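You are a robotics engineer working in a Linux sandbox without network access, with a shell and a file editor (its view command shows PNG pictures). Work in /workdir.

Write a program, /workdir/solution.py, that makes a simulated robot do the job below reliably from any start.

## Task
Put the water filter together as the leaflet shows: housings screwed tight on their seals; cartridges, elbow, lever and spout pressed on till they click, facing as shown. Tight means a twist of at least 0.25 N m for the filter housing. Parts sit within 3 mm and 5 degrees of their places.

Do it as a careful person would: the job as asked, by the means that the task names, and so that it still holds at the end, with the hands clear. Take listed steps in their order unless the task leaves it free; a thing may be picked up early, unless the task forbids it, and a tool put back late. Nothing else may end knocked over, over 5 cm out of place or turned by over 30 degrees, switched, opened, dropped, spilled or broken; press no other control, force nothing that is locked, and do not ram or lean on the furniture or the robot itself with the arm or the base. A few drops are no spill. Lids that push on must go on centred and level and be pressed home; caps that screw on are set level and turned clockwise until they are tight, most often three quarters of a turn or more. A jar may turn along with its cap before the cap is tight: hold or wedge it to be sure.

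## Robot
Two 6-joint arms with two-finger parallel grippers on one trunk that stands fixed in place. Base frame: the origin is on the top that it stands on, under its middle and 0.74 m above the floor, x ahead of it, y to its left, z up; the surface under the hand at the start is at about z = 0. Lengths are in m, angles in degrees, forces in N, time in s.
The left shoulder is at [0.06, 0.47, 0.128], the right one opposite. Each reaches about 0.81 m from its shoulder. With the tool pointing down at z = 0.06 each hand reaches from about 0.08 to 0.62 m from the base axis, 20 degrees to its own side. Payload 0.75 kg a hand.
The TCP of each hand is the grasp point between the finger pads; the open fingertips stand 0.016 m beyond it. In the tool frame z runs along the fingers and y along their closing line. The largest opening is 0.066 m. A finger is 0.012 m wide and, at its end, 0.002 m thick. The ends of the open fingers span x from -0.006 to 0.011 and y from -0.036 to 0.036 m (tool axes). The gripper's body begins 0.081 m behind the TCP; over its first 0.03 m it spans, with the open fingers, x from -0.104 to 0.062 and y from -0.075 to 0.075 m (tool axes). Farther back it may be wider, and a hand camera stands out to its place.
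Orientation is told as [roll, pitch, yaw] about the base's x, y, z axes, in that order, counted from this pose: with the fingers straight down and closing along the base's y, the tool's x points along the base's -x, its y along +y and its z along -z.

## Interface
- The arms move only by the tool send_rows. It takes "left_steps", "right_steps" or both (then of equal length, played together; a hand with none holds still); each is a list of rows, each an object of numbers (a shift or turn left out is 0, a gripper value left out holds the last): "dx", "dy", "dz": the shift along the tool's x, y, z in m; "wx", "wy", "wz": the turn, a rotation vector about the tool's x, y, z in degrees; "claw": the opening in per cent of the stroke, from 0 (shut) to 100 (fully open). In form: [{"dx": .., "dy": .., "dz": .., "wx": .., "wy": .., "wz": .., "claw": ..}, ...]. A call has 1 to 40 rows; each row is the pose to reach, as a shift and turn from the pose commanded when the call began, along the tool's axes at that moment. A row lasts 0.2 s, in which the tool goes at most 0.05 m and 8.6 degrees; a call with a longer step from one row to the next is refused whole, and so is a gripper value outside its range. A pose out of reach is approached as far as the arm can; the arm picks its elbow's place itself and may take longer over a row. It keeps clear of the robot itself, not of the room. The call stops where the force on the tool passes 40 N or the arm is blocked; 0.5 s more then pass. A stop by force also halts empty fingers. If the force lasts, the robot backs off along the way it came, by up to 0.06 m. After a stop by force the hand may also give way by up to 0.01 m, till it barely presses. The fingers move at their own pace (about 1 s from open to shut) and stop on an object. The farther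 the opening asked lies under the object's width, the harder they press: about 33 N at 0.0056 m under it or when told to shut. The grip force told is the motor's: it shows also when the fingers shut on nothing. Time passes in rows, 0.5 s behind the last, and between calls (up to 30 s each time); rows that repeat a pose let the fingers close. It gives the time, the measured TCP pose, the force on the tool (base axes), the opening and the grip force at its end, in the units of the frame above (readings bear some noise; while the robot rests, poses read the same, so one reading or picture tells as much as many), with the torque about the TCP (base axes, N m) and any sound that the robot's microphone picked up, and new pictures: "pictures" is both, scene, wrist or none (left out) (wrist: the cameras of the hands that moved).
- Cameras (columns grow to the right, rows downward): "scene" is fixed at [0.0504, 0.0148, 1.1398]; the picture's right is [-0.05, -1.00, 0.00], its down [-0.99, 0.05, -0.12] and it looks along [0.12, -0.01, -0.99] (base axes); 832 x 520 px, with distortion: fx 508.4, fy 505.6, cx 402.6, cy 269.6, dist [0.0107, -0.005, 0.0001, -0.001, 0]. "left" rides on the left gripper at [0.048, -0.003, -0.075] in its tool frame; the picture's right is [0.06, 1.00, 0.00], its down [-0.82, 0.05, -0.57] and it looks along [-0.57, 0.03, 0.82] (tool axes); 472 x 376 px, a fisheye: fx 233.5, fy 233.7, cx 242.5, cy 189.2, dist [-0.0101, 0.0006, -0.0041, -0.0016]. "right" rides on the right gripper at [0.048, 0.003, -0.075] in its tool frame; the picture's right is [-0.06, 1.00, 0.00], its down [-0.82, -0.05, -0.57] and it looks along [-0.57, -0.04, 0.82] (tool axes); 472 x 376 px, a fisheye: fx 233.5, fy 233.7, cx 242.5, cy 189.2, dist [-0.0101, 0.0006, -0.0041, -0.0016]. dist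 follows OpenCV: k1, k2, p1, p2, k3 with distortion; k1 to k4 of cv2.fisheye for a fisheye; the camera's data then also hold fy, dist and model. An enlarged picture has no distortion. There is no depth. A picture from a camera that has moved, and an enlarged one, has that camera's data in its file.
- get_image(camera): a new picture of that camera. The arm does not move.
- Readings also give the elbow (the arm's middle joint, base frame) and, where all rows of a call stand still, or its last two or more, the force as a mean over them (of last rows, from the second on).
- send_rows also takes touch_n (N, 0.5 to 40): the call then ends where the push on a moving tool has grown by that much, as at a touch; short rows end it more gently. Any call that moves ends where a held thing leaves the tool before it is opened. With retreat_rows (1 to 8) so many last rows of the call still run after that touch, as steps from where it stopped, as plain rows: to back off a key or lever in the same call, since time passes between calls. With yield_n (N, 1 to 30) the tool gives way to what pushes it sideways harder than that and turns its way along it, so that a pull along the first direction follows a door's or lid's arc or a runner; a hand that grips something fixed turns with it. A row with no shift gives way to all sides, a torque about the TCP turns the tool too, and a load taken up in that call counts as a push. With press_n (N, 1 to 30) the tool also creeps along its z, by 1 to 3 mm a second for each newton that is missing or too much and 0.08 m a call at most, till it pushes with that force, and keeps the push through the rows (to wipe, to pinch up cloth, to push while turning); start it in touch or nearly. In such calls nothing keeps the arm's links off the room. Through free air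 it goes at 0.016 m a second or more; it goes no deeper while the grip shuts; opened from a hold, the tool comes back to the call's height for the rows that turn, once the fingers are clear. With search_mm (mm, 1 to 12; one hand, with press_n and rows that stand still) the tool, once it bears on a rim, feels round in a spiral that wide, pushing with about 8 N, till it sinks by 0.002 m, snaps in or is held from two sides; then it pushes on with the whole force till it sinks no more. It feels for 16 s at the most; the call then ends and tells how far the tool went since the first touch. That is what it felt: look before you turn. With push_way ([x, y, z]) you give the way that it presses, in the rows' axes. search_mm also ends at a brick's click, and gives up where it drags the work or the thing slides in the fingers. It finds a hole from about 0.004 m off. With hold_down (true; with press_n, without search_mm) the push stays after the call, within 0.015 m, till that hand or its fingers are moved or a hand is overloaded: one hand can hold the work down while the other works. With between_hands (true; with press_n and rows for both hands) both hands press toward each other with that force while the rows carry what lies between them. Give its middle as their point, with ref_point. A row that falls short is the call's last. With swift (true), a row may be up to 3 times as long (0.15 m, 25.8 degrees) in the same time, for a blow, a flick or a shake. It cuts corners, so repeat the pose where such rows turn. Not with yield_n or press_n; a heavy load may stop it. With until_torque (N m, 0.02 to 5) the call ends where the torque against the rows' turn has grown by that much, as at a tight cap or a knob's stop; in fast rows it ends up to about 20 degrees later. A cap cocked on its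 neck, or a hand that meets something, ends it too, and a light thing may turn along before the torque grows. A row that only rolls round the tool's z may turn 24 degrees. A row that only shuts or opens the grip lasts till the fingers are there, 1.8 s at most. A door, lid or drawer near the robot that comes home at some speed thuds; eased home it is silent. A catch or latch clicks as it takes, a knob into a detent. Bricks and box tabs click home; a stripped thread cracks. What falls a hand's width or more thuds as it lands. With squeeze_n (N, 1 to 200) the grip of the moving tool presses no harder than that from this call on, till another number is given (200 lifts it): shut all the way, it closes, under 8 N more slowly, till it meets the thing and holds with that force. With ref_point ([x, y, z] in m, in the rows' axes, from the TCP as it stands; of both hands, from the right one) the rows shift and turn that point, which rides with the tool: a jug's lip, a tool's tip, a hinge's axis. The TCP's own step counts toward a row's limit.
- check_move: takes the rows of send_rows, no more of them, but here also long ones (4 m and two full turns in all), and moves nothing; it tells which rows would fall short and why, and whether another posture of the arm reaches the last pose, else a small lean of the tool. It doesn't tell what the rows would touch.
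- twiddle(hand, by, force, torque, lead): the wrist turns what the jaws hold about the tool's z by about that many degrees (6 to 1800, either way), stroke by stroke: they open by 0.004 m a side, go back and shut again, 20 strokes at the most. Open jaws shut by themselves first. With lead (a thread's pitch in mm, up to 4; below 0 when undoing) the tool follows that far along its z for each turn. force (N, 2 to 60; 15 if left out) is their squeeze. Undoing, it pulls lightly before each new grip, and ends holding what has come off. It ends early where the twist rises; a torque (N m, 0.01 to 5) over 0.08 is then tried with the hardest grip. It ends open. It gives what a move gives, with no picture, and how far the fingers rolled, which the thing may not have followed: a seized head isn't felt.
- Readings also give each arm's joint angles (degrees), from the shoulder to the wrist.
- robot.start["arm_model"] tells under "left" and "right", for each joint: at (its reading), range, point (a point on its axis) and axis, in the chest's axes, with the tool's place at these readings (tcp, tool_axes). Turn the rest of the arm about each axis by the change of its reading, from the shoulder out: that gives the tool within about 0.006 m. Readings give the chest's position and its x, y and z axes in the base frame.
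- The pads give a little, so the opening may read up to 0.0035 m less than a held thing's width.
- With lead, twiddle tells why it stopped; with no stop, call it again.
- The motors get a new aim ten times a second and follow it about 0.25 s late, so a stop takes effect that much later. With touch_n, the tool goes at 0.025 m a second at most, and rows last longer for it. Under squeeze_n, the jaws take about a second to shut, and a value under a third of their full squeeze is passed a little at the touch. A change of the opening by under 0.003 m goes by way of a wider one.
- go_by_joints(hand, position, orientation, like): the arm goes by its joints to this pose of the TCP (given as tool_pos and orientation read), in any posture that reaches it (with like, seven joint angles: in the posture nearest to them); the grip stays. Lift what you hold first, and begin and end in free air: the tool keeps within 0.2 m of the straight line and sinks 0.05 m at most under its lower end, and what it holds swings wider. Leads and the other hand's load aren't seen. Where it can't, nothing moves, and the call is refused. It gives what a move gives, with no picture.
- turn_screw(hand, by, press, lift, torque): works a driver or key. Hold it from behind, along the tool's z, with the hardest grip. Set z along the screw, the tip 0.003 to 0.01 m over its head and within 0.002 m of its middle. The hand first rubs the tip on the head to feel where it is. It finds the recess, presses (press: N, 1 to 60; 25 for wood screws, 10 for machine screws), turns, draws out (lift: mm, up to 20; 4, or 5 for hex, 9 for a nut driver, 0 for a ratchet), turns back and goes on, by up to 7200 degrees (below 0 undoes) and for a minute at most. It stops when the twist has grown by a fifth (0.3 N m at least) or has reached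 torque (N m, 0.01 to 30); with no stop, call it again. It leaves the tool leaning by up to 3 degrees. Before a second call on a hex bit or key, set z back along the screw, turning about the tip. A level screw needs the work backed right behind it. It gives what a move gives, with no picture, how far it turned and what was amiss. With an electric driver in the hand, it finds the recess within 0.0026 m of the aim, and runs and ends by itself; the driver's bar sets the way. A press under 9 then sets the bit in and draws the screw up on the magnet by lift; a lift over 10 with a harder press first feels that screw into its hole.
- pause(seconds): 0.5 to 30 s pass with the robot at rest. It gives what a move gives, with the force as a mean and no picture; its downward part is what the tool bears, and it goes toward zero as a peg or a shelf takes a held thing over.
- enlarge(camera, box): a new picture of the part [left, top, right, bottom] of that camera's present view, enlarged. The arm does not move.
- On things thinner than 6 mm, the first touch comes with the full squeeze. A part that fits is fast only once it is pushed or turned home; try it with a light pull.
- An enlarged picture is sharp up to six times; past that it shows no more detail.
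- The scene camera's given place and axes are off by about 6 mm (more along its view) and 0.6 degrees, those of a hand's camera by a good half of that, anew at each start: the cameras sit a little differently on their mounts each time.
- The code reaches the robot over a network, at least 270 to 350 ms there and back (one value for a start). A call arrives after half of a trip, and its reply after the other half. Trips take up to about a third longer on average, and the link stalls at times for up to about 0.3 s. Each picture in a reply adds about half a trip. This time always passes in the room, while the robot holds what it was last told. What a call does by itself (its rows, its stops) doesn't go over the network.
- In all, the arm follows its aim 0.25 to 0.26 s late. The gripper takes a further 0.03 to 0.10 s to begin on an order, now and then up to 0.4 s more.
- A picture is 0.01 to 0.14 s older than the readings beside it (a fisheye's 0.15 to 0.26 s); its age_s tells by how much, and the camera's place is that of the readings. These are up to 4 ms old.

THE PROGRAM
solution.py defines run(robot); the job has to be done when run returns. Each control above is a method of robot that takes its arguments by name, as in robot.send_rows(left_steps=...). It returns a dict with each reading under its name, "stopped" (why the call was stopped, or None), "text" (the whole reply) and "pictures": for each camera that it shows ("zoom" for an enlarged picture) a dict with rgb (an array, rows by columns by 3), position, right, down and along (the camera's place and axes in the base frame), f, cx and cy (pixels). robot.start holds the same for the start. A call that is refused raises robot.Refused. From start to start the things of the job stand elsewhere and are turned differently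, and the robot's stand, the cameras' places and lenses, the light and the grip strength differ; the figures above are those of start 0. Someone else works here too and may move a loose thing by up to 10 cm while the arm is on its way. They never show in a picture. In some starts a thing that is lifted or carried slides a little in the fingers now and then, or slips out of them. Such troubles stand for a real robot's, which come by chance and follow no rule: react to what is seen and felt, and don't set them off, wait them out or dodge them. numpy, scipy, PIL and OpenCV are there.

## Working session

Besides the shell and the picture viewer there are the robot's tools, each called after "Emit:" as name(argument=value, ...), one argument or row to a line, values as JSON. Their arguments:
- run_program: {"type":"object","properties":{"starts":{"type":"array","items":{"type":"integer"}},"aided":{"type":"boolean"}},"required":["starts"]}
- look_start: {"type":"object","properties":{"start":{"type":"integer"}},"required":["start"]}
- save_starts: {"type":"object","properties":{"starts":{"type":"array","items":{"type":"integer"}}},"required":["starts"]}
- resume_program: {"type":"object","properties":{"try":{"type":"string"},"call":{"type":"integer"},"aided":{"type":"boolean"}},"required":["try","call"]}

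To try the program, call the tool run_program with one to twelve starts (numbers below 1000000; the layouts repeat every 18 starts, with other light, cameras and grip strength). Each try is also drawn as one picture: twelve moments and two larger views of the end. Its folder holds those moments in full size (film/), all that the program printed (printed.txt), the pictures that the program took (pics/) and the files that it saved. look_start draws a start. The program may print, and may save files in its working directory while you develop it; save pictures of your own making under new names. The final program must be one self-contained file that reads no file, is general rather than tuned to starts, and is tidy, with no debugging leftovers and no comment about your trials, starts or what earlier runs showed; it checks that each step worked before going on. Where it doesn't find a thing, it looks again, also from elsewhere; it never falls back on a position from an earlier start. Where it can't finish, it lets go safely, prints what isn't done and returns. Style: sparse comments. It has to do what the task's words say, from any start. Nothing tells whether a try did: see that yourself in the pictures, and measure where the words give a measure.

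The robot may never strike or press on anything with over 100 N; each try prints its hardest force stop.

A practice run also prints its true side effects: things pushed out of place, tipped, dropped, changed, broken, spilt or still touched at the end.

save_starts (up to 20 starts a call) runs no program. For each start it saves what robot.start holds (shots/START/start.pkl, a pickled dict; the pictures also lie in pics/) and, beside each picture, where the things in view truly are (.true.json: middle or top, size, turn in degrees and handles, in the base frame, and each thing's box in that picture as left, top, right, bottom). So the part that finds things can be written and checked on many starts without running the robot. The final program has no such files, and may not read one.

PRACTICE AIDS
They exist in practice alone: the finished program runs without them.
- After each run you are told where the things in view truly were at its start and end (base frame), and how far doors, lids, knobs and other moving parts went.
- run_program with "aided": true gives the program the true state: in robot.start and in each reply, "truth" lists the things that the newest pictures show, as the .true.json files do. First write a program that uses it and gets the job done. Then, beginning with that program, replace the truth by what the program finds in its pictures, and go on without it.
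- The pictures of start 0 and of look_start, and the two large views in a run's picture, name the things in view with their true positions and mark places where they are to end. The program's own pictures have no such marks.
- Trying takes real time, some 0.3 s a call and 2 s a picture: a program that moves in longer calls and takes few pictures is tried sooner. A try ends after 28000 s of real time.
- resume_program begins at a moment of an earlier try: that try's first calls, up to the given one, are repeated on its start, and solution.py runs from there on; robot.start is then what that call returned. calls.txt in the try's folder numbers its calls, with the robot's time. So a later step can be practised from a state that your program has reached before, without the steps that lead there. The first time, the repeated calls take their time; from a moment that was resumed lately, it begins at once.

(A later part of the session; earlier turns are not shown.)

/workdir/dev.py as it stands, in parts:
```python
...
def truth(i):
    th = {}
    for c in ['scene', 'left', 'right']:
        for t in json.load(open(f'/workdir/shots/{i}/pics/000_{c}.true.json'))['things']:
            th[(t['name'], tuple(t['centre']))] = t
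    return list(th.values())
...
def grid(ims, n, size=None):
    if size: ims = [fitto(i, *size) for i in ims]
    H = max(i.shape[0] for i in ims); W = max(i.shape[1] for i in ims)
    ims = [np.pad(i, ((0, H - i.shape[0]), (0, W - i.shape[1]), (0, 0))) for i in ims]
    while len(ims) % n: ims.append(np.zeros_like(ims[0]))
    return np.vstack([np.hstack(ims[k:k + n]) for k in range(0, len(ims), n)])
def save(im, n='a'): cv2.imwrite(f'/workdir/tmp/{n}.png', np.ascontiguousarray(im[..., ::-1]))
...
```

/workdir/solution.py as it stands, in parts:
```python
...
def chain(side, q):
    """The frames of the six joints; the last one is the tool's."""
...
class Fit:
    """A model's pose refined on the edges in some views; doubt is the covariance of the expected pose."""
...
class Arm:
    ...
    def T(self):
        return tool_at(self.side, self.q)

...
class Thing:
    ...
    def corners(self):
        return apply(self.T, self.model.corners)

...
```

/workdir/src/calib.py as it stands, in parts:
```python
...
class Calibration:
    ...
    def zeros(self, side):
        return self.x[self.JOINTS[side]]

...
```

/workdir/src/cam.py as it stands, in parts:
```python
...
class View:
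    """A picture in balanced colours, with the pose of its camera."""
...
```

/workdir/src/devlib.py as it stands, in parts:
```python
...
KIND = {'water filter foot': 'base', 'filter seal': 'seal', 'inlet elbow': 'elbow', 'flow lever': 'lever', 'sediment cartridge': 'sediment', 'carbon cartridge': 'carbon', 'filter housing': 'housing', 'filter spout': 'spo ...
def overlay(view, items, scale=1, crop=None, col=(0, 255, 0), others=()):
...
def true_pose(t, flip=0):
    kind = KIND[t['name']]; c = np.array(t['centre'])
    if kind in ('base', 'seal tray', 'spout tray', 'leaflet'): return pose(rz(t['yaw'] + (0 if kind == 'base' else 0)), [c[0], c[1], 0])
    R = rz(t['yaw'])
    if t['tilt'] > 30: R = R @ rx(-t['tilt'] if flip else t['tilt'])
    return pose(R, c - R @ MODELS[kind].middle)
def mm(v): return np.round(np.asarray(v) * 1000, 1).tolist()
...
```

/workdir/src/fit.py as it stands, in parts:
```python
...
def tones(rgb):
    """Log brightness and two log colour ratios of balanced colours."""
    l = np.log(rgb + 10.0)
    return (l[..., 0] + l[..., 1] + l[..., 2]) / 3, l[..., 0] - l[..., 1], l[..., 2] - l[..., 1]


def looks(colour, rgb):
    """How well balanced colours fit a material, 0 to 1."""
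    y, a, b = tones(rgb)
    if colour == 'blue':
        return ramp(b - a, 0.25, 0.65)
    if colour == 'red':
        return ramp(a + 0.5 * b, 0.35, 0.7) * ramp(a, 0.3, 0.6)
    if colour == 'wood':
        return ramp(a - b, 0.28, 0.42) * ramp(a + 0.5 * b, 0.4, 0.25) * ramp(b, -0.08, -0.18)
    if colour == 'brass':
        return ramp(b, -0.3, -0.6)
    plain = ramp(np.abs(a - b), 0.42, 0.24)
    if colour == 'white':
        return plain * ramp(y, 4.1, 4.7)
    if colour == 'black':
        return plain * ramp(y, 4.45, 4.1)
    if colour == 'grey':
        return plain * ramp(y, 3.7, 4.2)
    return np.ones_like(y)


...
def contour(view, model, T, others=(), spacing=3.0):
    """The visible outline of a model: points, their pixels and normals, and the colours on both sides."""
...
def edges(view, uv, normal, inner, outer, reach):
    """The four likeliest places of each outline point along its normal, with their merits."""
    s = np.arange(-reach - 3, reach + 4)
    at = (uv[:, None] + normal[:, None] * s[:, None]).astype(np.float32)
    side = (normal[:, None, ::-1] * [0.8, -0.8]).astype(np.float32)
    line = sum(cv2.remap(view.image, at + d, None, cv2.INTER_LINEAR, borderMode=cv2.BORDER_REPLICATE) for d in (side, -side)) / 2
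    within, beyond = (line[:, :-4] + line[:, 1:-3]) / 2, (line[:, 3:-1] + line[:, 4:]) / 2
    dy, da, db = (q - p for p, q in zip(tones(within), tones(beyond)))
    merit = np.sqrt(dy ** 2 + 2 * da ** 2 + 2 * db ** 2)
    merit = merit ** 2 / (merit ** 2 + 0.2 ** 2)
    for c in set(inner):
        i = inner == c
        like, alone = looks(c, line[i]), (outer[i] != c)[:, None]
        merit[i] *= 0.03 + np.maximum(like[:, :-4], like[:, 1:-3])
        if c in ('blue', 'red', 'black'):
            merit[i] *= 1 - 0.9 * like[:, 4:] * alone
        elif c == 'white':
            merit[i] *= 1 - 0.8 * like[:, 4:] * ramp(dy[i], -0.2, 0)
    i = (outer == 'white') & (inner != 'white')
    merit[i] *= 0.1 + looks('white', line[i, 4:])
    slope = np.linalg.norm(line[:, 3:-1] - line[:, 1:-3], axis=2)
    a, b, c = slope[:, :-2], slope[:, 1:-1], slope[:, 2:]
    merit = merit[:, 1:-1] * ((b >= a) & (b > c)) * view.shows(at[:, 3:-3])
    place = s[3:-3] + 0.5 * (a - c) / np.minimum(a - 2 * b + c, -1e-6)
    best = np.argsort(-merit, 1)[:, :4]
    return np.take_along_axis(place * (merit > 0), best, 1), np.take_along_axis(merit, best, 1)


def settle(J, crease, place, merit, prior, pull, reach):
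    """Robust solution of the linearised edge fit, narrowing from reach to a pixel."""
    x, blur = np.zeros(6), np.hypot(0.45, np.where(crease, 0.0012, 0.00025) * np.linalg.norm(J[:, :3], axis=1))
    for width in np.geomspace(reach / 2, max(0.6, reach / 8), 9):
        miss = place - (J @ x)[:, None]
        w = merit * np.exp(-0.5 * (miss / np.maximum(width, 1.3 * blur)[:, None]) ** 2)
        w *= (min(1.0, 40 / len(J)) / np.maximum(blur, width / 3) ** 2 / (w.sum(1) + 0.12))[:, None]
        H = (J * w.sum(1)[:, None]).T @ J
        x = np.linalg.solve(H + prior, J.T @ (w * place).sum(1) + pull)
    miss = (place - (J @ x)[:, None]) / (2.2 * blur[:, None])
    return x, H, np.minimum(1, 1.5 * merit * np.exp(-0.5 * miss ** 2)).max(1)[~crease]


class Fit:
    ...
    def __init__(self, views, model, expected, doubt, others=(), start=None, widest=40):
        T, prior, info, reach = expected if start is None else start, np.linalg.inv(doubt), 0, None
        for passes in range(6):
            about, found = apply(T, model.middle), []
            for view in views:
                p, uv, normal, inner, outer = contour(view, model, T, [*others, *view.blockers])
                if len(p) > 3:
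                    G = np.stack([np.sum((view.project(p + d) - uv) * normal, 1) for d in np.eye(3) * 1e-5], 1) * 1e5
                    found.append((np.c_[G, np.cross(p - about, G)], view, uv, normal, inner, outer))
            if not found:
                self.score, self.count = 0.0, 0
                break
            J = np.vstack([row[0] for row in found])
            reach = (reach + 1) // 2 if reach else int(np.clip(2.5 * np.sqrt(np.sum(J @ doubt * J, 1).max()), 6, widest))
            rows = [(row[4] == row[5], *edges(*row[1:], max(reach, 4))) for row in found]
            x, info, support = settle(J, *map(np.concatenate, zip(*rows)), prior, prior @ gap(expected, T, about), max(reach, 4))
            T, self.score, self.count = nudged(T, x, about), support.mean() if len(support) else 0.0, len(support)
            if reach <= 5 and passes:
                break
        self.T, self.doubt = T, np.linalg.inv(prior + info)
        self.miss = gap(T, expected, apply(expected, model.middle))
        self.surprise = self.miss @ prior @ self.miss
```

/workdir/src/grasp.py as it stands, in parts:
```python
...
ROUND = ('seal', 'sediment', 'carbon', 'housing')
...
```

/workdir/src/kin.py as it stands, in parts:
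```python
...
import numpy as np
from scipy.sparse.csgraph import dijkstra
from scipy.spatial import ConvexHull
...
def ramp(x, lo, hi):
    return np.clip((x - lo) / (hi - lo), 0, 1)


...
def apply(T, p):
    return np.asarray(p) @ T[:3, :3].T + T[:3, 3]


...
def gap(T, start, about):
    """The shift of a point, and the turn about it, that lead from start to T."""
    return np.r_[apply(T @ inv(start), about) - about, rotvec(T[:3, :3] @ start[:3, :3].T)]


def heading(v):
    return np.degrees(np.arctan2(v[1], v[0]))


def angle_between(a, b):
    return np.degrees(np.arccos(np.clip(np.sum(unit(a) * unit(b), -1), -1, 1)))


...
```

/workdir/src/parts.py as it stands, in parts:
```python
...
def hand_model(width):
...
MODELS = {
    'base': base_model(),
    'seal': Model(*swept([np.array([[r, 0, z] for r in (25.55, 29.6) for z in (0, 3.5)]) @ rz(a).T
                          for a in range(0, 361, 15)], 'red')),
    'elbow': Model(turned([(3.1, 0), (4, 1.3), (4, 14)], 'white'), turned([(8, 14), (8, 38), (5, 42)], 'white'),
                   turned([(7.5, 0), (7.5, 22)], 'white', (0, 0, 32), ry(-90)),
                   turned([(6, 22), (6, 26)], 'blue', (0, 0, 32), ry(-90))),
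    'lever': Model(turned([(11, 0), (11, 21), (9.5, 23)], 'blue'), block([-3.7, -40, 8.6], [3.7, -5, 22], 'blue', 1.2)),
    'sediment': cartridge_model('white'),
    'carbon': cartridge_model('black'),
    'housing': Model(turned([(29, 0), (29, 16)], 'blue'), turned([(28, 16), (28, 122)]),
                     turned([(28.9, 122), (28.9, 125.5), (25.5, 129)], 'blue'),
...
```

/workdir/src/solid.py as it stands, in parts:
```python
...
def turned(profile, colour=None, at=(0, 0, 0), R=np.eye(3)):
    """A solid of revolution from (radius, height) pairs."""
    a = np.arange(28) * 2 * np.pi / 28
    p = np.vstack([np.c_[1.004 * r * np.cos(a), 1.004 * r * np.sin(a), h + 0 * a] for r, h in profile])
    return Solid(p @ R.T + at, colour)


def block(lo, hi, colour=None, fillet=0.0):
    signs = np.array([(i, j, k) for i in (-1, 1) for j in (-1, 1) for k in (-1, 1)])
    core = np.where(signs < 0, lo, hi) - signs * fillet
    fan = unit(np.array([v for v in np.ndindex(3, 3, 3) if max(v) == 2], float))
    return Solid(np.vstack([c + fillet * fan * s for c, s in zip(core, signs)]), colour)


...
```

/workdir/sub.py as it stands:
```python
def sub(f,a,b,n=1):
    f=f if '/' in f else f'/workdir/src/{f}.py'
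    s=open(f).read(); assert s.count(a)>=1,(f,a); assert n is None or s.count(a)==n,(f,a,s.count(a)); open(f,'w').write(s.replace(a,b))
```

View /workdir/tmp/a.png

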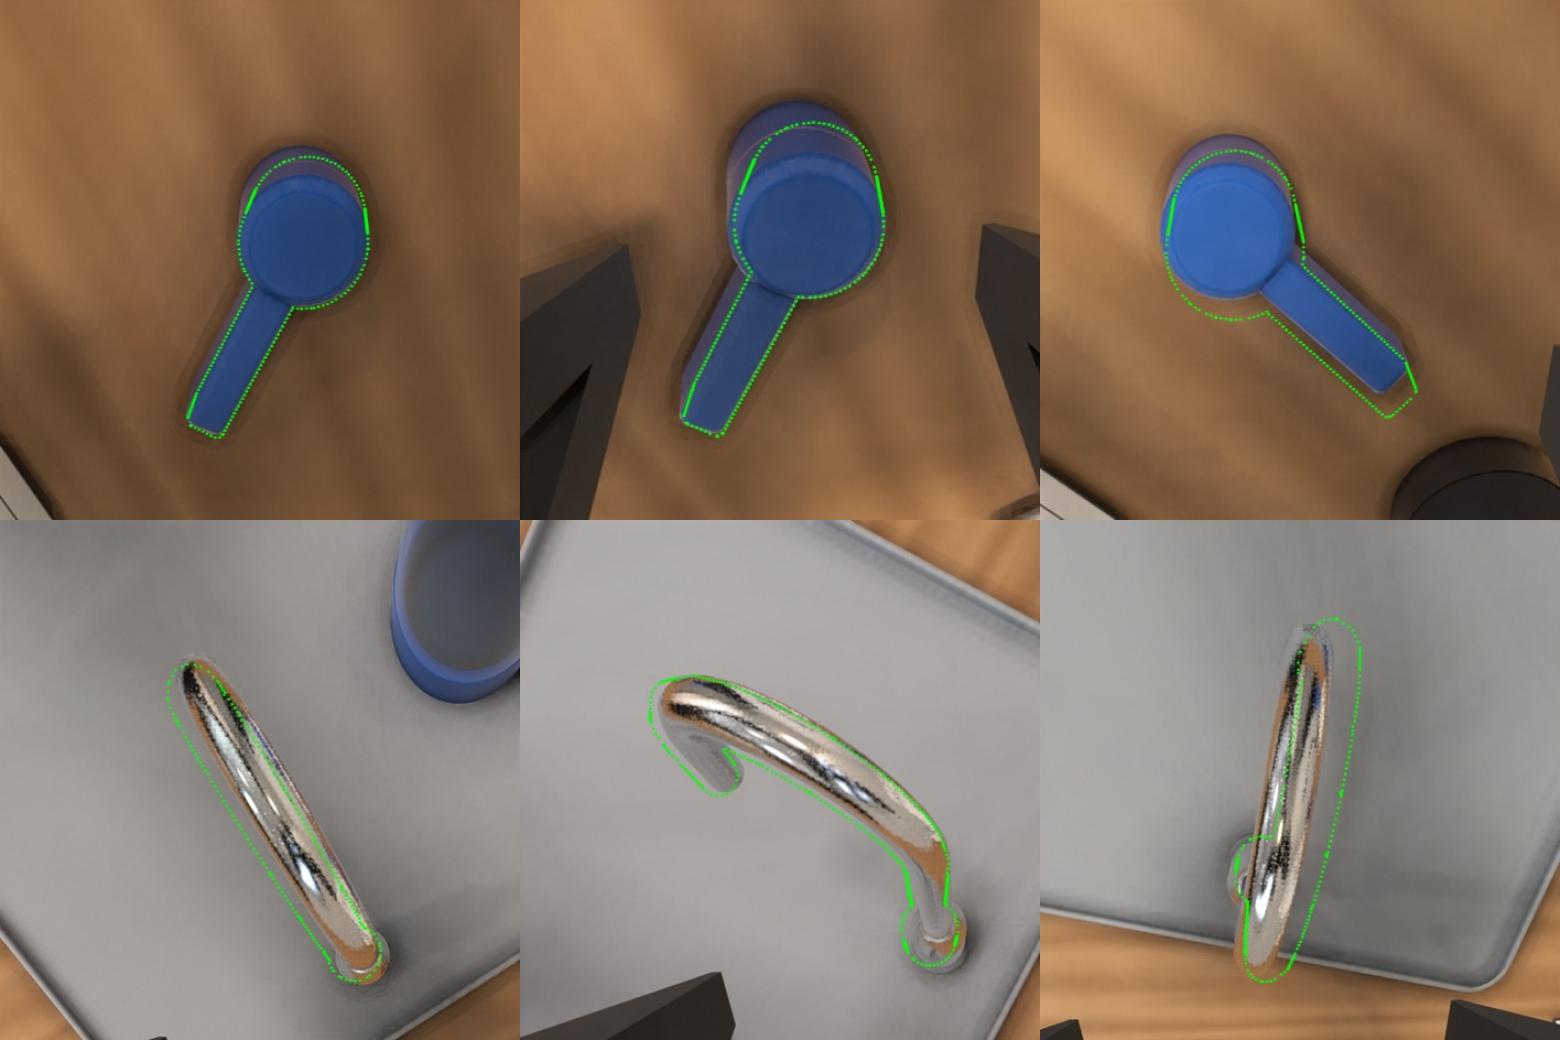

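```bash
cd /workdir && cat > replay.py <<'EOF'
# usage: replay.py RUN [solution file]; re-runs a logged try offline and dumps every Fit's input
import sys, os, pickle, copy, glob
os.environ['MODS']=''
run=sys.argv[1]; src=sys.argv[2] if len(sys.argv)>2 else '/workdir/solution.py'
import numpy as np, cv2
G={'__name__':'sol'}; exec(compile(open(src).read(),src,'exec'),G)
log=[]
with open(f'/workdir/runs/{run}/log.pkl','rb') as f:
    while True:
        try: log.append(pickle.load(f))
        except Exception: break
def full(d):
    r=dict(d); r['pictures']={c:dict(p,rgb=cv2.imread(f'/workdir/runs/{run}/'+p['file'])[...,::-1].copy()) for c,p in d['pics'].items()}; return r
class Done(BaseException): pass
class Robot:
    class Refused(Exception): pass
    def __init__(s): s.start=full(log[0]); s.n=0
    def __getattr__(s,name):
        def call(**a):
            s.n+=1
            if s.n>=len(log) or log[s.n]['call']!=name: print('diverged',s.n,name); raise Done
            return full(log[s.n])
        return call
os.makedirs(f'/workdir/tmp/rp_{run}',exist_ok=True); os.chdir(f'/workdir/tmp/rp_{run}')
out=[]; Fit=G['Fit']; names={id(m):k for k,m in G['MODELS'].items()}
for k in ('FOREARM','UPPER_ARM','ROBOT_STAND'): names[id(G[k])]=k
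def name(m): return names.get(id(m)) or ('hand',float(2*m.solids[-2].corners[:,1].min()))
init=Fit.__init__
def hook(self,views,model,expected,doubt,others=(),start=None,widest=40):
    init(self,views,model,expected,doubt,others,start,widest)
    f=sys._getframe(1); chain=[]
    while f and len(chain)<3: chain.append(f.f_code.co_name); f=f.f_back
    vs=[dict(rgb=v.rgb,gain=(v.image.reshape(-1,3).sum(0)/v.rgb.reshape(-1,3).sum(0)),f=v.f,fy=v.fy,centre=v.centre,model=v.model,k=v.k,T=v.T.copy(),side=v.side,blockers=[(name(m),T) for m,T in v.blockers]) for v in views]
    out.append(dict(run=run,n=R.n,by=chain,views=vs,kind=name(model),expected=expected.copy(),doubt=doubt,others=[(name(m),T) for m,T in others],T=self.T,score=self.score,count=self.count,truth=G['REC'].seen))
Fit.__init__=hook
class Quiet:
    def __getattr__(s,n): return (lambda *a,**k:True) if n=='imwrite' else getattr(cv2,n)
G['cv2']=Quiet(); G['snap']=lambda *a:None
R=Robot()
try: G['run'](R)
except Done: pass
print(run,len(out),'fits',R.n,len(log))
pickle.dump(out,open(f'/workdir/tmp/fits_{run}.pkl','wb'))
EOF
export OMP_NUM_THREADS=1; cp solution.py old/sol014.py; (time python replay.py 014_start7; python replay.py 014_start17) & python replay.py 014_start14; wait; ls -la tmp/fits_*; python - <<'EOF'
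from dev import *
for i in (0,5,7):
    for t in truth(i):
        if i==0 or 'spout' in t['name']: print({k:v for k,v in t.items() if k!='box'})
EOF
```

```text
spout the spout is not where it was
sediment cartridge the sediment is not where it was
second housing the fingers missed the housing
cpu 17.338525136 calls 692
014_start14 165 fits 691 692
spout the spout is not where it was
cpu 20.913352135 calls 738
014_start7 189 fits 737 738
lever the lever is not where it was
spout the spout is not where it was
second housing the right arm was stopped in row 14 (right hand): the held thing left the tool; the commanded pose is now the measured one
cpu 14.261115988 calls 511
014_start17 140 fits 510 511
-rw-r--r-- 1 agent agent  90065826 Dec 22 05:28 tmp/fits_014_start14.pkl
-rw-r--r-- 1 agent agent  72944382 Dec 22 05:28 tmp/fits_014_start17.pkl
-rw-r--r-- 1 agent agent 102562242 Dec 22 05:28 tmp/fits_014_start7.pkl
{'name': 'water filter foot', 'centre': [0.301, 0.024, 0.03], 'size': [0.22, 0.15, 0.06], 'yaw': 94.0, 'tilt': 0, 'foot_top_z': [0.0, 0.06]}
{'name': 'filter seal', 'centre': [0.262, 0.412, 0.015], 'size': [0.059, 0.059, 0.004], 'yaw': 92.0, 'tilt': 0, 'foot_top_z': [0.013, 0.017]}
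{'name': 'filter seal', 'centre': [0.267, 0.302, 0.015], 'size': [0.059, 0.059, 0.004], 'yaw': 92.0, 'tilt': 0, 'foot_top_z': [0.013, 0.017]}
{'name': 'inlet elbow', 'centre': [0.322, 0.174, 0.008], 'size': [0.034, 0.016, 0.042], 'yaw': -122.0, 'tilt': 90, 'foot_top_z': [-0.001, 0.016]}
{'name': 'flow lever', 'centre': [0.161, -0.283, 0.013], 'size': [0.022, 0.051, 0.023], 'yaw': 96.0, 'tilt': 4, 'foot_top_z': [0.0, 0.027]}
{'name': 'sediment cartridge', 'centre': [0.447, 0.073, 0.05], 'size': [0.038, 0.038, 0.1], 'yaw': -136.0, 'tilt': 0, 'foot_top_z': [0.0, 0.1]}
{'name': 'carbon cartridge', 'centre': [0.39, 0.468, 0.054], 'size': [0.038, 0.038, 0.1], 'yaw': -57.0, 'tilt': 0, 'foot_top_z': [0.004, 0.104]}
{'name': 'filter housing', 'centre': [0.233, -0.2, 0.076], 'size': [0.058, 0.058, 0.144], 'yaw': 58.0, 'tilt': 0, 'foot_top_z': [0.004, 0.148]}
{'name': 'filter housing', 'centre': [0.555, -0.262, 0.072], 'size': [0.058, 0.058, 0.144], 'yaw': 119.0, 'tilt': 0, 'foot_top_z': [0.0, 0.144]}
{'name': 'filter spout', 'centre': [0.38, -0.274, 0.088], 'size': [0.021, 0.076, 0.165], 'yaw': -99.0, 'tilt': 2, 'foot_top_z': [0.004, 0.171]}
{'name': 'grey cartridge tray', 'centre': [0.34, 0.36, 0.01], 'size': [0.27, 0.27, 0.02], 'yaw': -88.0, 'tilt': 0, 'foot_top_z': [0.0, 0.02]}
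{'name': 'grey housing tray', 'centre': [0.316, -0.264, 0.01], 'size': [0.27, 0.27, 0.02], 'yaw': -99.0, 'tilt': 0, 'foot_top_z': [0.0, 0.02]}
{'name': 'filter leaflet', 'centre': [0.625, 0.06, 0.133], 'size': [0.42, 0.193, 0.265], 'yaw': -90.0, 'tilt': 0, 'foot_top_z': [0.0, 0.265]}
{'name': 'filter spout', 'centre': [0.333, -0.308, 0.088], 'size': [0.021, 0.076, 0.165], 'yaw': -90.0, 'tilt': 2, 'foot_top_z': [0.004, 0.171]}
{'name': 'filter spout', 'centre': [0.36, -0.405, 0.088], 'size': [0.021, 0.076, 0.165], 'yaw': -90.0, 'tilt': 2, 'foot_top_z': [0.004, 0.171]}
real	0m21.224s
user	0m20.596s
sys	0m0.454s
```

```bash
cd /workdir && cat > ft.py <<'EOF'
from dev import *
def model_of(n):
    if isinstance(n,tuple): return hand_model(round(n[1],4))
    return MODELS.get(n) or globals()[n]
def mkview(d):
    v=View.__new__(View); v.__dict__.update(d); v.image=v.rgb.astype(np.float32)*np.float32(d['gain']); v.blockers=[(model_of(n),T) for n,T in d['blockers']]; return v
def load(*runs):
    out=[]
    for r in runs: out+=pickle.load(open(f'/workdir/tmp/fits_{r}.pkl','rb'))
    for c in out:
        c['model']=model_of(c['kind']); c['vs']=[mkview(d) for d in c['views']]; c['os']=[(model_of(n),T) for n,T in c['others']]
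        ts=[t for t in c['truth'] if KIND[t['name']]==c['kind']]
        c['t']=min(ts,key=lambda t:np.linalg.norm(apply(c['expected'],c['model'].middle)-t['centre'])) if ts else None
    return out
def refit(c,doubt=None): return Fit(c['vs'],c['model'],c['expected'],c['doubt'] if doubt is None else doubt,c['os'])
def err(c,T):
    t=c['t']
    if not t: return 'unseen'
    return '%s yaw %.1f tilt %.1f/%d'%(mm(apply(T,c['model'].middle)-t['centre']),(heading(T[:,0])-t['yaw']+180)%360-180 if c['kind'] not in ROUND else 0,angle_between(T[:3,2],Z),t['tilt'])
def pic(c,T,scale=1): return overlay(c['vs'][-1],[(c['model'],T)],scale,crop=30,others=c['os'])
RUNS=('014_start7','014_start14','014_start17')
EOF
cat > t2.py <<'EOF'
from ft import *
C=[c for c in load(*RUNS) if c['kind']=='lever']
ims=[]
for c in C:
    f=refit(c); print(c['run'],c['n'],c['by'][1],'%.2f/%d'%(f.score,f.count),err(c,f.T)); ims.append(pic(c,f.T))
save(grid(ims,6,(270,270)))
c=C[1]; v=c['vs'][0]
p,uv,n,a,b=contour(v,c['model'],true_pose(c['t']),c['os'])
for i in range(0,len(uv),25):
    s=np.arange(-30,16,3); at=(uv[i]+n[i]*s[:,None]).astype(int); y,a,b=tones(v.image[at[:,1],at[:,0]])
    print('y',np.round(y,1)); print('a',np.round(a,2)); print('b',np.round(b,2))
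EOF
OMP_NUM_THREADS=1 python t2.py
```

```text
014_start7 28 sight 0.80/222 [-1.1, 5.2, -2.6] yaw -0.4 tilt 6.1/0
014_start7 34 sight 0.66/222 [-1.1, 7.2, -4.7] yaw -0.6 tilt 11.8/0
014_start7 47 measure 0.88/74 [-1.4, -1.6, 0.9] yaw -2.7 tilt 11.3/11
014_start7 47 measure 0.67/141 [-1.4, 1.6, -0.2] yaw -0.1 tilt 9.7/11
014_start7 54 measure 0.85/75 [-1.8, -0.4, 1.8] yaw -0.5 tilt 0.4/1
014_start7 54 measure 0.75/141 [-1.8, 1.8, 0.1] yaw -0.2 tilt 0.3/1
014_start7 74 check 0.72/218 [-1.5, 2.0, -2.1] yaw 0.7 tilt 2.9/0
014_start14 26 sight 0.81/217 [1.7, 4.8, -1.6] yaw 0.2 tilt 1.0/0
014_start14 30 sight 0.78/214 [2.4, 4.6, -1.9] yaw 0.3 tilt 3.3/0
014_start14 39 measure 0.66/45 [-0.1, 0.5, -2.7] yaw 5.2 tilt 5.7/3
014_start14 39 measure 0.62/192 [2.2, 1.5, -2.9] yaw 2.2 tilt 6.0/3
014_start14 48 measure 0.59/36 [0.5, 1.0, -3.3] yaw 2.5 tilt 0.6/7
014_start14 48 measure 0.71/179 [2.4, 1.7, -4.3] yaw 1.8 tilt 2.0/7
014_start14 63 check 0.88/221 [1.3, 2.6, -2.2] yaw -0.1 tilt 2.9/0
014_start17 26 sight 0.88/224 [0.9, -0.5, -4.8] yaw 1.3 tilt 11.8/0
y [4.4 4.4 4.4 4.4 4.5 4.4 4.4 4.4 4.4 4.4 4.5 4.5 4.5 4.4 4.3 4.6]
a [-0.44 -0.42 -0.42 -0.42 -0.41 -0.42 -0.42 -0.43 -0.43 -0.42 -0.44 -0.43 -0.42 -0.46 -0.46 -0.1 ]
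b [0.56 0.55 0.55 0.56 0.55 0.57 0.57 0.57 0.55 0.57 0.56 0.56 0.55 0.55 0.58 0.32]
y [4.6 4.5 4.6 4.6 4.7 4.7 4.3 4.3 4.4 4.5 4.6 4.6 4.7 4.7 4.7 4.7]
a [-0.05 -0.    0.05  0.06  0.09  0.13  0.23  0.25  0.23  0.23  0.2   0.22  0.22  0.23  0.23  0.23]
b [ 0.4   0.36  0.34  0.3   0.22  0.15 -0.19 -0.21 -0.25 -0.19 -0.2  -0.21 -0.22 -0.22 -0.24 -0.23]
y [4.4 4.4 4.3 4.2 4.2 4.2 4.3 4.4 4.5 4.6 4.6 4.6 4.6 4.6 4.6 4.7]
a [-0.05 -0.01 -0.    0.    0.22  0.27  0.26  0.24  0.25  0.24  0.24  0.24  0.23  0.24  0.25  0.24]
b [ 0.41  0.4   0.39  0.39 -0.07 -0.27 -0.26 -0.26 -0.24 -0.26 -0.25 -0.26 -0.26 -0.27 -0.27 -0.25]
y [4.4 4.4 4.4 4.4 4.4 4.4 4.4 4.4 4.5 4.4 4.4 4.4 4.2 4.1 4.2 4.2]
a [-0.16 -0.15 -0.15 -0.13 -0.13 -0.12 -0.07 -0.05  0.05  0.03  0.04  0.08  0.13  0.24  0.21  0.22]
b [ 0.5   0.51  0.51  0.48  0.48  0.46  0.45  0.42  0.31  0.32  0.33  0.27  0.13 -0.22 -0.25 -0.21]
y [4.5 4.4 4.4 4.4 4.4 4.4 4.4 4.4 4.5 4.5 4.5 4.5 4.5 4.4 4.4 4.6]
a [-0.39 -0.42 -0.41 -0.4  -0.39 -0.4  -0.4  -0.42 -0.41 -0.41 -0.39 -0.41 -0.4  -0.43 -0.33  0.07]
b [0.55 0.56 0.57 0.55 0.57 0.55 0.55 0.55 0.55 0.55 0.56 0.54 0.53 0.56 0.54 0.12]
y [4.4 4.4 4.3 4.1 4.2 4.2 4.3 4.4 4.5 4.5 4.6 4.6 4.6 4.6 4.6 4.6]
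a [-0.06 -0.03 -0.03 -0.02  0.23  0.26  0.25  0.24  0.24  0.24  0.23  0.25  0.24  0.25  0.25  0.24]
b [ 0.44  0.41  0.41  0.41 -0.15 -0.25 -0.26 -0.23 -0.23 -0.24 -0.23 -0.23 -0.25 -0.26 -0.26 -0.25]
y [4.4 4.4 4.4 4.4 4.4 4.4 3.9 4.1 4.2 4.2 4.4 4.4 4.4 4.5 4.4 4.4]
a [-0.24 -0.14 -0.02 -0.02 -0.03 -0.02  0.18  0.19  0.19  0.21  0.18  0.21  0.19  0.2   0.2   0.19]
b [ 0.46  0.41  0.35  0.37  0.37  0.33 -0.12 -0.15 -0.14 -0.17 -0.15 -0.16 -0.18 -0.16 -0.19 -0.18]
y [4.4 4.5 4.6 4.5 4.5 4.5 4.5 4.5 4.4 4.4 4.4 4.4 4.4 4.4 4.4 4.6]
a [-0.04 -0.   -0.04 -0.25 -0.27 -0.3  -0.3  -0.31 -0.34 -0.35 -0.32 -0.33 -0.35 -0.34 -0.29  0.08]
b [0.37 0.37 0.35 0.47 0.49 0.5  0.49 0.52 0.53 0.5  0.53 0.51 0.5  0.53 0.48 0.08]
y [4.5 4.5 4.5 4.6 4.5 4.7 4.5 4.3 4.2 4.3 4.4 4.5 4.5 4.5 4.5 4.5]
a [-0.31 -0.29 -0.3  -0.25 -0.19 -0.01  0.12  0.23  0.25  0.23  0.24  0.23  0.23  0.24  0.23  0.22]
b [ 0.52  0.52  0.48  0.48  0.44  0.3   0.12 -0.24 -0.25 -0.26 -0.26 -0.23 -0.24 -0.22 -0.23 -0.23]
```

View /workdir/tmp/a.png

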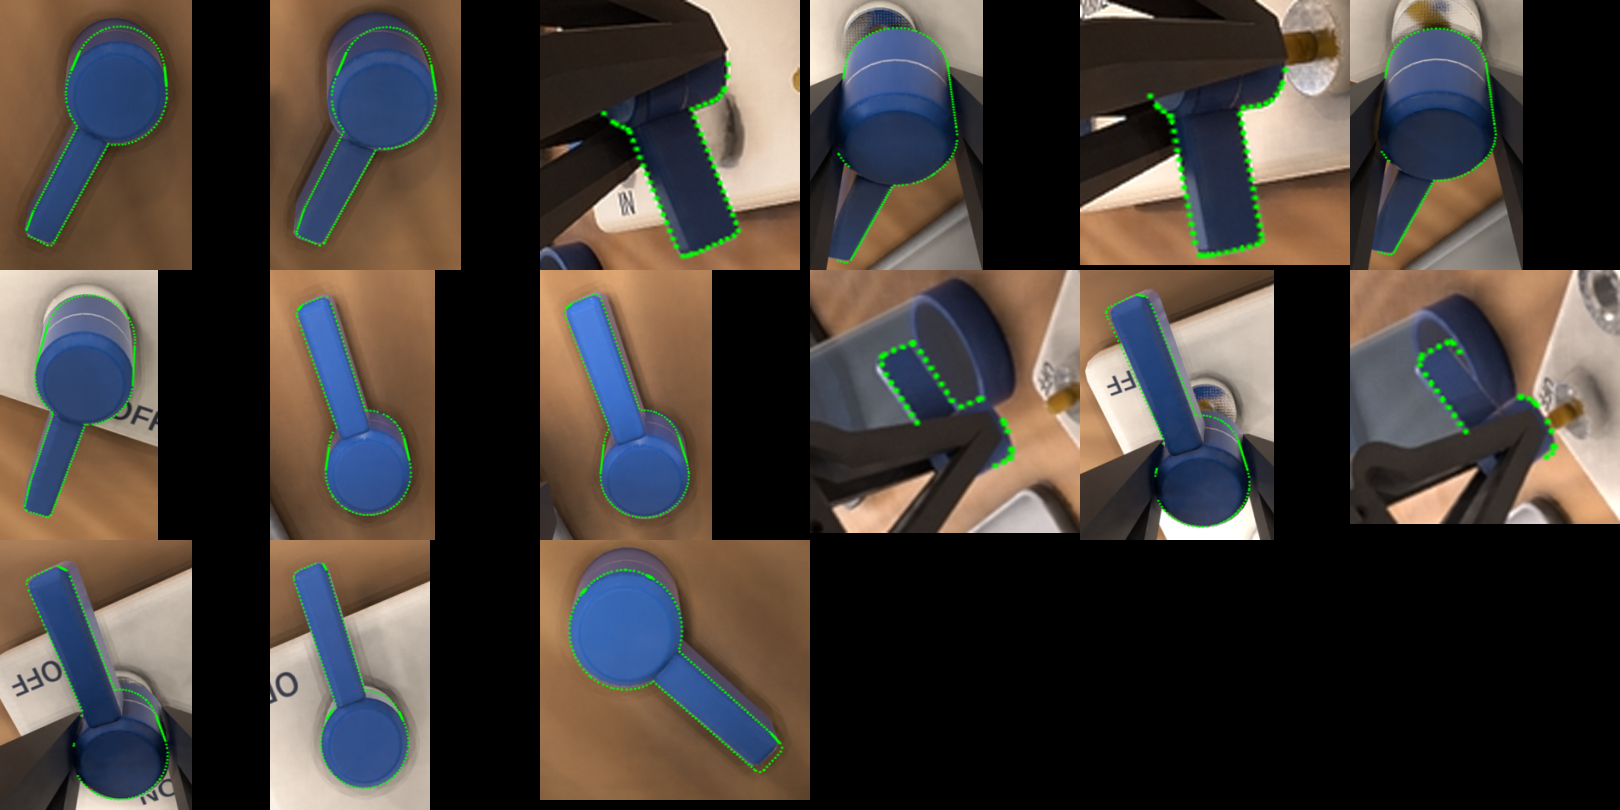

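```bash
cd /workdir && cat > t2.py <<'EOF'
from ft import *
kinds=sys.argv[1].split(','); by=sys.argv[2].split(',') if len(sys.argv)>2 else None
C=[c for c in load(*RUNS) if c['kind'] in kinds and (not by or c['by'][1] in by)]
C=C[::max(1,int(np.ceil(len(C)/24)))]
ims=[]
for c in C:
    f=refit(c); print(len(ims),c['run'][4:],c['n'],c['kind'],c['by'][1],'%.2f/%d s%.0f'%(f.score,f.count,f.surprise),err(c,f.T)); ims.append(pic(c,f.T))
save(grid(ims,6,(270,270)))
EOF
OMP_NUM_THREADS=1 python t2.py housing sight
```

```text
0 start7 169 housing sight 1.00/227 s0 [-0.8, 1.3, 0.9] yaw 0.0 tilt 0.1/0
1 start7 243 housing sight 0.88/303 s0 [-2.5, 0.8, -0.6] yaw 0.0 tilt 0.2/0
2 start7 299 housing sight 0.94/302 s0 [-2.5, 0.7, -0.2] yaw 0.0 tilt 0.2/0
3 start7 343 housing sight 0.88/304 s0 [-1.4, 1.7, -0.4] yaw 0.0 tilt 0.4/0
4 start7 402 housing sight 0.93/299 s0 [-1.8, 1.4, -0.1] yaw 0.0 tilt 0.3/0
5 start7 542 housing sight 0.83/292 s0 [-0.9, 1.8, -0.2] yaw 0.0 tilt 0.3/0
6 start7 599 housing sight 0.90/302 s0 [-1.0, 1.8, 0.0] yaw 0.0 tilt 0.2/0
7 start7 646 housing sight 0.81/269 s1 [0.6, 1.2, -0.4] yaw 0.0 tilt 1.7/0
8 start7 702 housing sight 0.92/299 s0 [-0.7, 1.3, -0.3] yaw 0.0 tilt 0.2/0
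9 start14 124 housing sight 0.81/317 s1 [1.3, 2.3, -1.2] yaw 0.0 tilt 0.1/0
10 start14 206 housing sight 0.83/304 s0 [2.2, 2.5, -0.2] yaw 0.0 tilt 0.3/0
11 start14 251 housing sight 0.82/305 s0 [2.6, 1.9, -0.5] yaw 0.0 tilt 0.7/0
12 start14 313 housing sight 0.82/303 s0 [2.6, 2.5, -0.3] yaw 0.0 tilt 0.2/0
13 start14 362 housing sight 0.82/304 s0 [3.0, 2.1, -0.4] yaw 0.0 tilt 0.3/0
14 start14 539 housing sight 0.71/213 s6 [-0.5, 3.8, -0.7] yaw 0.0 tilt 1.8/0
15 start14 595 housing sight 0.78/257 s0 [-0.7, 3.6, -0.7] yaw 0.0 tilt 1.8/0
16 start14 659 housing sight 0.78/216 s1 [3.7, 2.0, -0.3] yaw 0.0 tilt 1.6/0
17 start17 137 housing sight 0.99/227 s0 [-4.4, -2.3, 1.1] yaw 0.0 tilt 0.6/0
18 start17 226 housing sight 0.72/255 s1 [-1.4, -2.9, -0.7] yaw 0.0 tilt 1.7/0
19 start17 274 housing sight 0.73/275 s0 [-1.3, -3.6, -1.0] yaw 0.0 tilt 1.8/0
20 start17 333 housing sight 0.86/307 s0 [-2.5, -2.1, -0.7] yaw 0.0 tilt 0.5/0
21 start17 382 housing sight 0.77/302 s0 [-2.6, -3.2, -0.3] yaw 0.0 tilt 0.2/0
```

View /workdir/tmp/a.png

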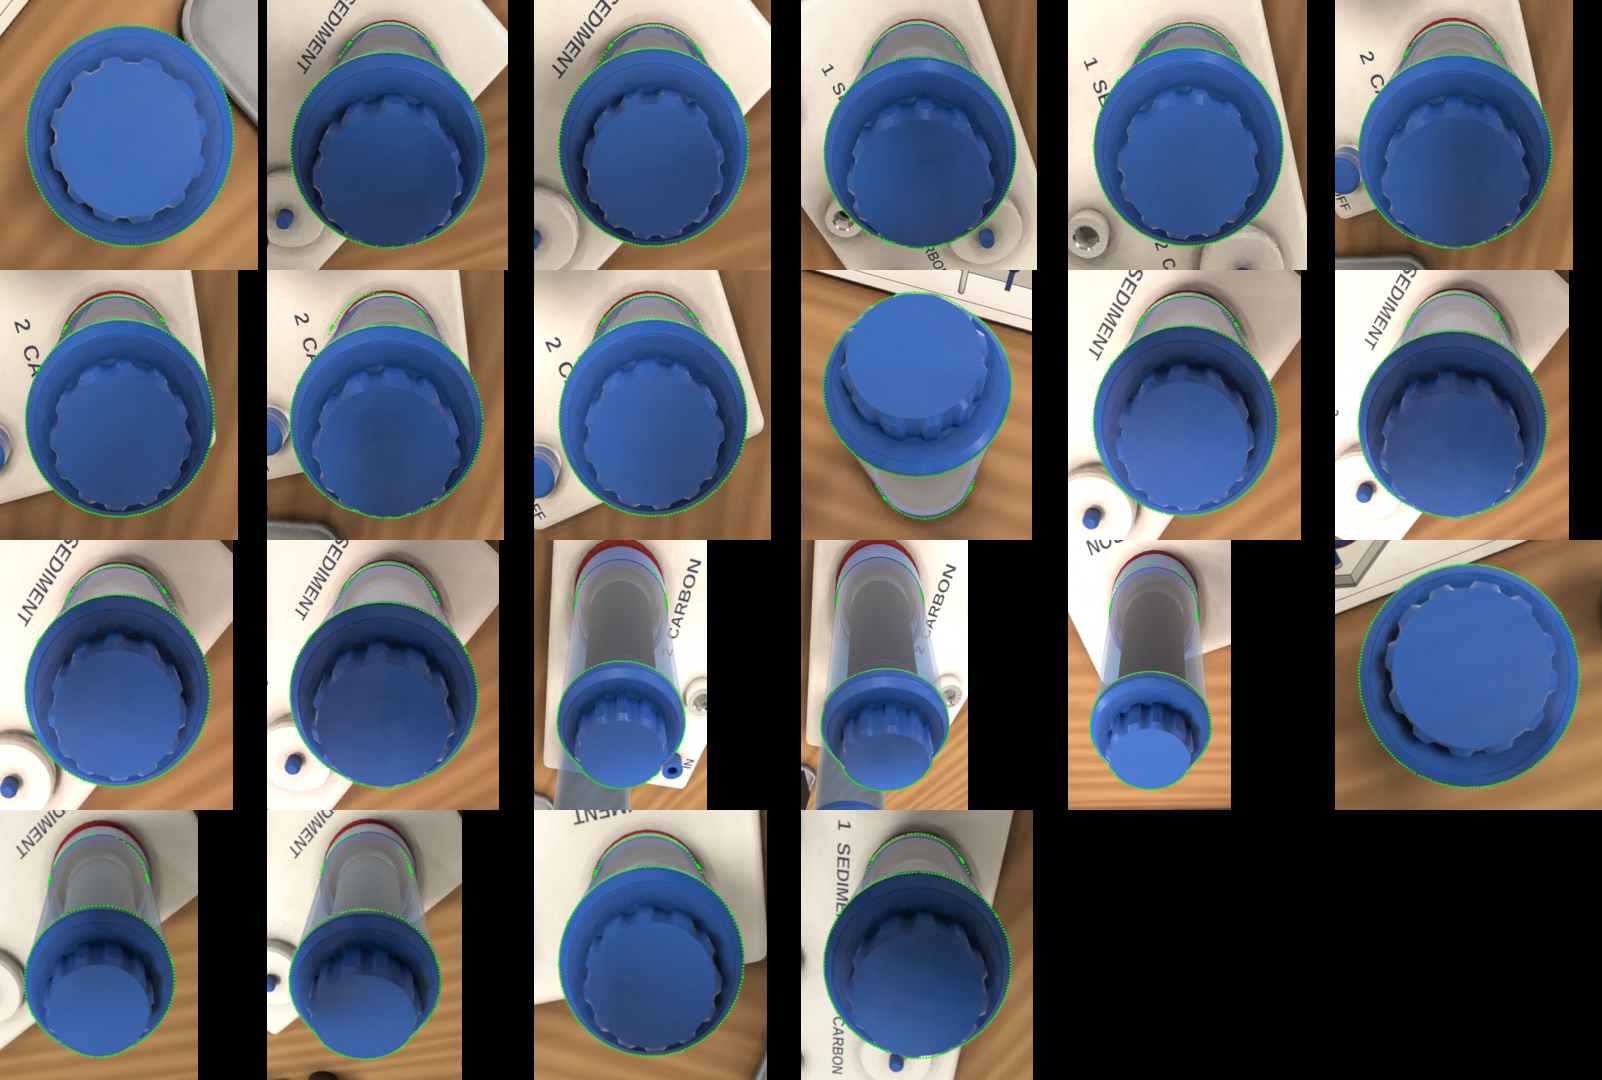

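```bash
cd /workdir && python - <<'EOF'
from sub import sub
sub('fit',"""    if colour == 'red':
        return""","""    if colour == 'glossy':
        return ramp(b, 0.02, 0.16)
    if colour == 'red':
        return""")
sub('fit',"if c in ('blue', 'red', 'black'):","if c in ('blue', 'glossy', 'red', 'black'):")
sub('fit','''    x, blur = np.zeros(6), np.hypot(0.45, np.where(crease, 0.0012, 0.00025) * np.linalg.norm(J[:, :3], axis=1))
''','''    x, scale = np.zeros(7), np.linalg.norm(J[:, :3], axis=1)
    blur, J = np.hypot(0.45, np.where(crease, 0.0012, 0.00025) * scale), np.c_[J, scale * ~crease]
    prior, pull = block_diag(prior, swell ** -2), np.r_[pull, 0]
''')
sub('fit','def settle(J, crease, place, merit, prior, pull, reach):\n    """Robust solution of the linearised edge fit, narrowing from reach to a pixel."""','def settle(J, crease, place, merit, prior, pull, reach, swell):\n    """Robust solution of the linearised edge fit, narrowing from reach to a pixel; the outline may swell a little."""')
sub('fit','''    return x, H, np.minimum(1, 1.5 * merit * np.exp(-0.5 * miss ** 2)).max(1)[~crease]''',
'''    H = H[:6, :6] - np.outer(H[6, :6], H[6, :6]) / (H + prior)[6, 6]
    global SWELL; SWELL = x[6]  #dev
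    return x[:6], H, np.minimum(1, 1.5 * merit * np.exp(-0.5 * miss ** 2)).max(1)[~crease]''')
sub('fit','''prior, prior @ gap(expected, T, about), max(reach, 4))''','''prior, prior @ gap(expected, T, about),
                                      max(reach, 4), 0.0004 if model.solids[0].colour == 'chrome' else 0.0001)''')
sub('kin','from scipy.sparse','from scipy.linalg import block_diag\nfrom scipy.sparse')
sub('parts',"""turned([(11, 0), (11, 21), (9.5, 23)], 'blue'), block([-3.7, -40, 8.6], [3.7, -5, 22], 'blue', 1.2)""","""turned([(11, 0), (11, 21), (9.5, 23)], 'glossy'), block([-3.7, -40, 8.6], [3.7, -5, 22], 'glossy', 1.2)""")
sub('parts',"turned([(29, 0), (29, 16)], 'blue')","turned([(29, 0), (29, 16)], 'glossy')")
sub('/workdir/t2.py',"err(c,f.T));","err(c,f.T),'swell',mm(dev.SWELL));")
sub('/workdir/t2.py',"from ft import *","from ft import *\nimport dev")
EOF
OMP_NUM_THREADS=1 python t2.py housing sight | cut -d' ' -f5- ; OMP_NUM_THREADS=1 python t2.py lever,spout
```

```text
sight 1.00/227 s0 [-0.8, 1.3, 0.8] yaw 0.0 tilt 0.1/0 swell 0.0
sight 0.96/306 s0 [-2.1, 0.7, -0.5] yaw 0.0 tilt 0.3/0 swell -0.0
sight 0.99/305 s0 [-2.2, 0.7, -0.1] yaw 0.0 tilt 0.3/0 swell -0.0
sight 0.97/303 s0 [-1.6, 1.1, -0.4] yaw 0.0 tilt 0.3/0 swell -0.0
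sight 1.00/303 s0 [-1.9, 1.0, 0.0] yaw 0.0 tilt 0.3/0 swell -0.0
sight 0.93/305 s0 [-0.7, 1.3, -0.1] yaw 0.0 tilt 0.2/0 swell 0.0
sight 0.99/304 s0 [-1.0, 1.4, 0.1] yaw 0.0 tilt 0.2/0 swell 0.0
sight 0.93/303 s0 [-0.8, 0.7, -0.0] yaw 0.0 tilt 0.2/0 swell 0.0
sight 0.95/303 s0 [-0.6, 0.6, -0.1] yaw 0.0 tilt 0.6/0 swell -0.0
sight 0.92/317 s1 [1.3, 2.4, -1.3] yaw 0.0 tilt 0.1/0 swell 0.0
sight 0.94/306 s0 [1.9, 2.8, -0.1] yaw 0.0 tilt 0.4/0 swell 0.0
sight 0.93/306 s0 [2.3, 2.4, -0.4] yaw 0.0 tilt 0.4/0 swell -0.0
sight 0.92/303 s0 [2.2, 2.9, -0.1] yaw 0.0 tilt 0.5/0 swell 0.0
sight 0.89/305 s0 [2.6, 2.3, -0.3] yaw 0.0 tilt 0.4/0 swell -0.0
sight 0.90/229 s2 [0.5, 2.1, -0.4] yaw 0.0 tilt 0.0/0 swell -0.0
sight 0.92/289 s2 [0.5, 1.9, -0.4] yaw 0.0 tilt 0.1/0 swell -0.0
sight 0.91/249 s0 [1.7, 2.5, 0.0] yaw 0.0 tilt 0.3/0 swell 0.0
sight 0.99/227 s0 [-4.4, -2.4, 1.1] yaw 0.0 tilt 0.6/0 swell 0.0
sight 0.90/261 s0 [-2.8, -2.1, -0.7] yaw 0.0 tilt 0.3/0 swell -0.0
sight 0.89/290 s2 [-2.8, -2.6, -1.1] yaw 0.0 tilt 0.4/0 swell -0.0
sight 0.99/310 s0 [-3.1, -2.3, -0.5] yaw 0.0 tilt 0.1/0 swell 0.0
sight 0.94/301 s0 [-2.8, -3.2, -0.3] yaw 0.0 tilt 0.2/0 swell -0.0
0 start7 28 lever sight 1.00/222 s1 [-1.0, 3.5, -1.2] yaw -0.8 tilt 0.5/0 swell 0.1
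1 start7 34 lever sight 1.00/217 s13 [-1.0, 3.6, -1.3] yaw -0.8 tilt 0.9/0 swell 0.2
2 start7 47 lever measure 0.92/75 s28 [-1.2, -1.9, 0.6] yaw -1.9 tilt 10.7/11 swell 0.0
3 start7 47 lever measure 0.74/150 s13 [-1.5, 1.4, 0.2] yaw 0.0 tilt 10.2/11 swell -0.1
4 start7 54 lever measure 0.96/74 s3 [-1.6, -0.6, 1.6] yaw -0.1 tilt 0.3/1 swell -0.0
5 start7 54 lever measure 0.83/143 s9 [-2.2, 1.5, 0.5] yaw -0.1 tilt 0.4/1 swell -0.1
6 start7 74 lever check 0.97/217 s2 [-1.1, 1.6, -2.3] yaw -0.1 tilt 0.7/0 swell 0.1
7 start7 79 spout sight 0.90/207 s1 [-0.4, 1.8, -0.1] yaw -0.4 tilt 1.2/2 swell -0.6
8 start14 26 lever sight 1.00/217 s1 [1.2, 4.7, -1.0] yaw -0.7 tilt 0.7/0 swell 0.1
9 start14 30 lever sight 0.99/213 s1 [1.6, 4.6, -1.1] yaw -0.7 tilt 0.5/0 swell 0.1
10 start14 39 lever measure 0.47/46 s3 [0.3, 1.8, -0.9] yaw 2.1 tilt 1.5/3 swell -0.1
11 start14 39 lever measure 0.77/189 s25 [1.5, 2.6, -2.0] yaw 1.1 tilt 5.2/3 swell 0.1
12 start14 48 lever measure 0.44/38 s3 [0.3, 1.7, -1.7] yaw 2.7 tilt 3.3/7 swell -0.0
13 start14 48 lever measure 0.72/197 s17 [1.6, 2.9, -2.5] yaw -0.1 tilt 5.6/7 swell 0.2
14 start14 63 lever check 0.85/222 s2 [1.2, 2.4, -2.7] yaw -0.5 tilt 0.4/0 swell 0.1
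15 start14 68 spout sight 0.55/363 s10 [0.4, 6.5, -3.3] yaw -3.2 tilt 3.0/2 swell -0.7
16 start17 26 lever sight 0.98/223 s10 [-0.8, -1.9, -4.8] yaw 1.2 tilt 1.4/0 swell 0.0
17 start17 30 spout sight 0.71/202 s6 [0.2, 0.2, -2.5] yaw 1.7 tilt 2.7/2 swell -0.8
```

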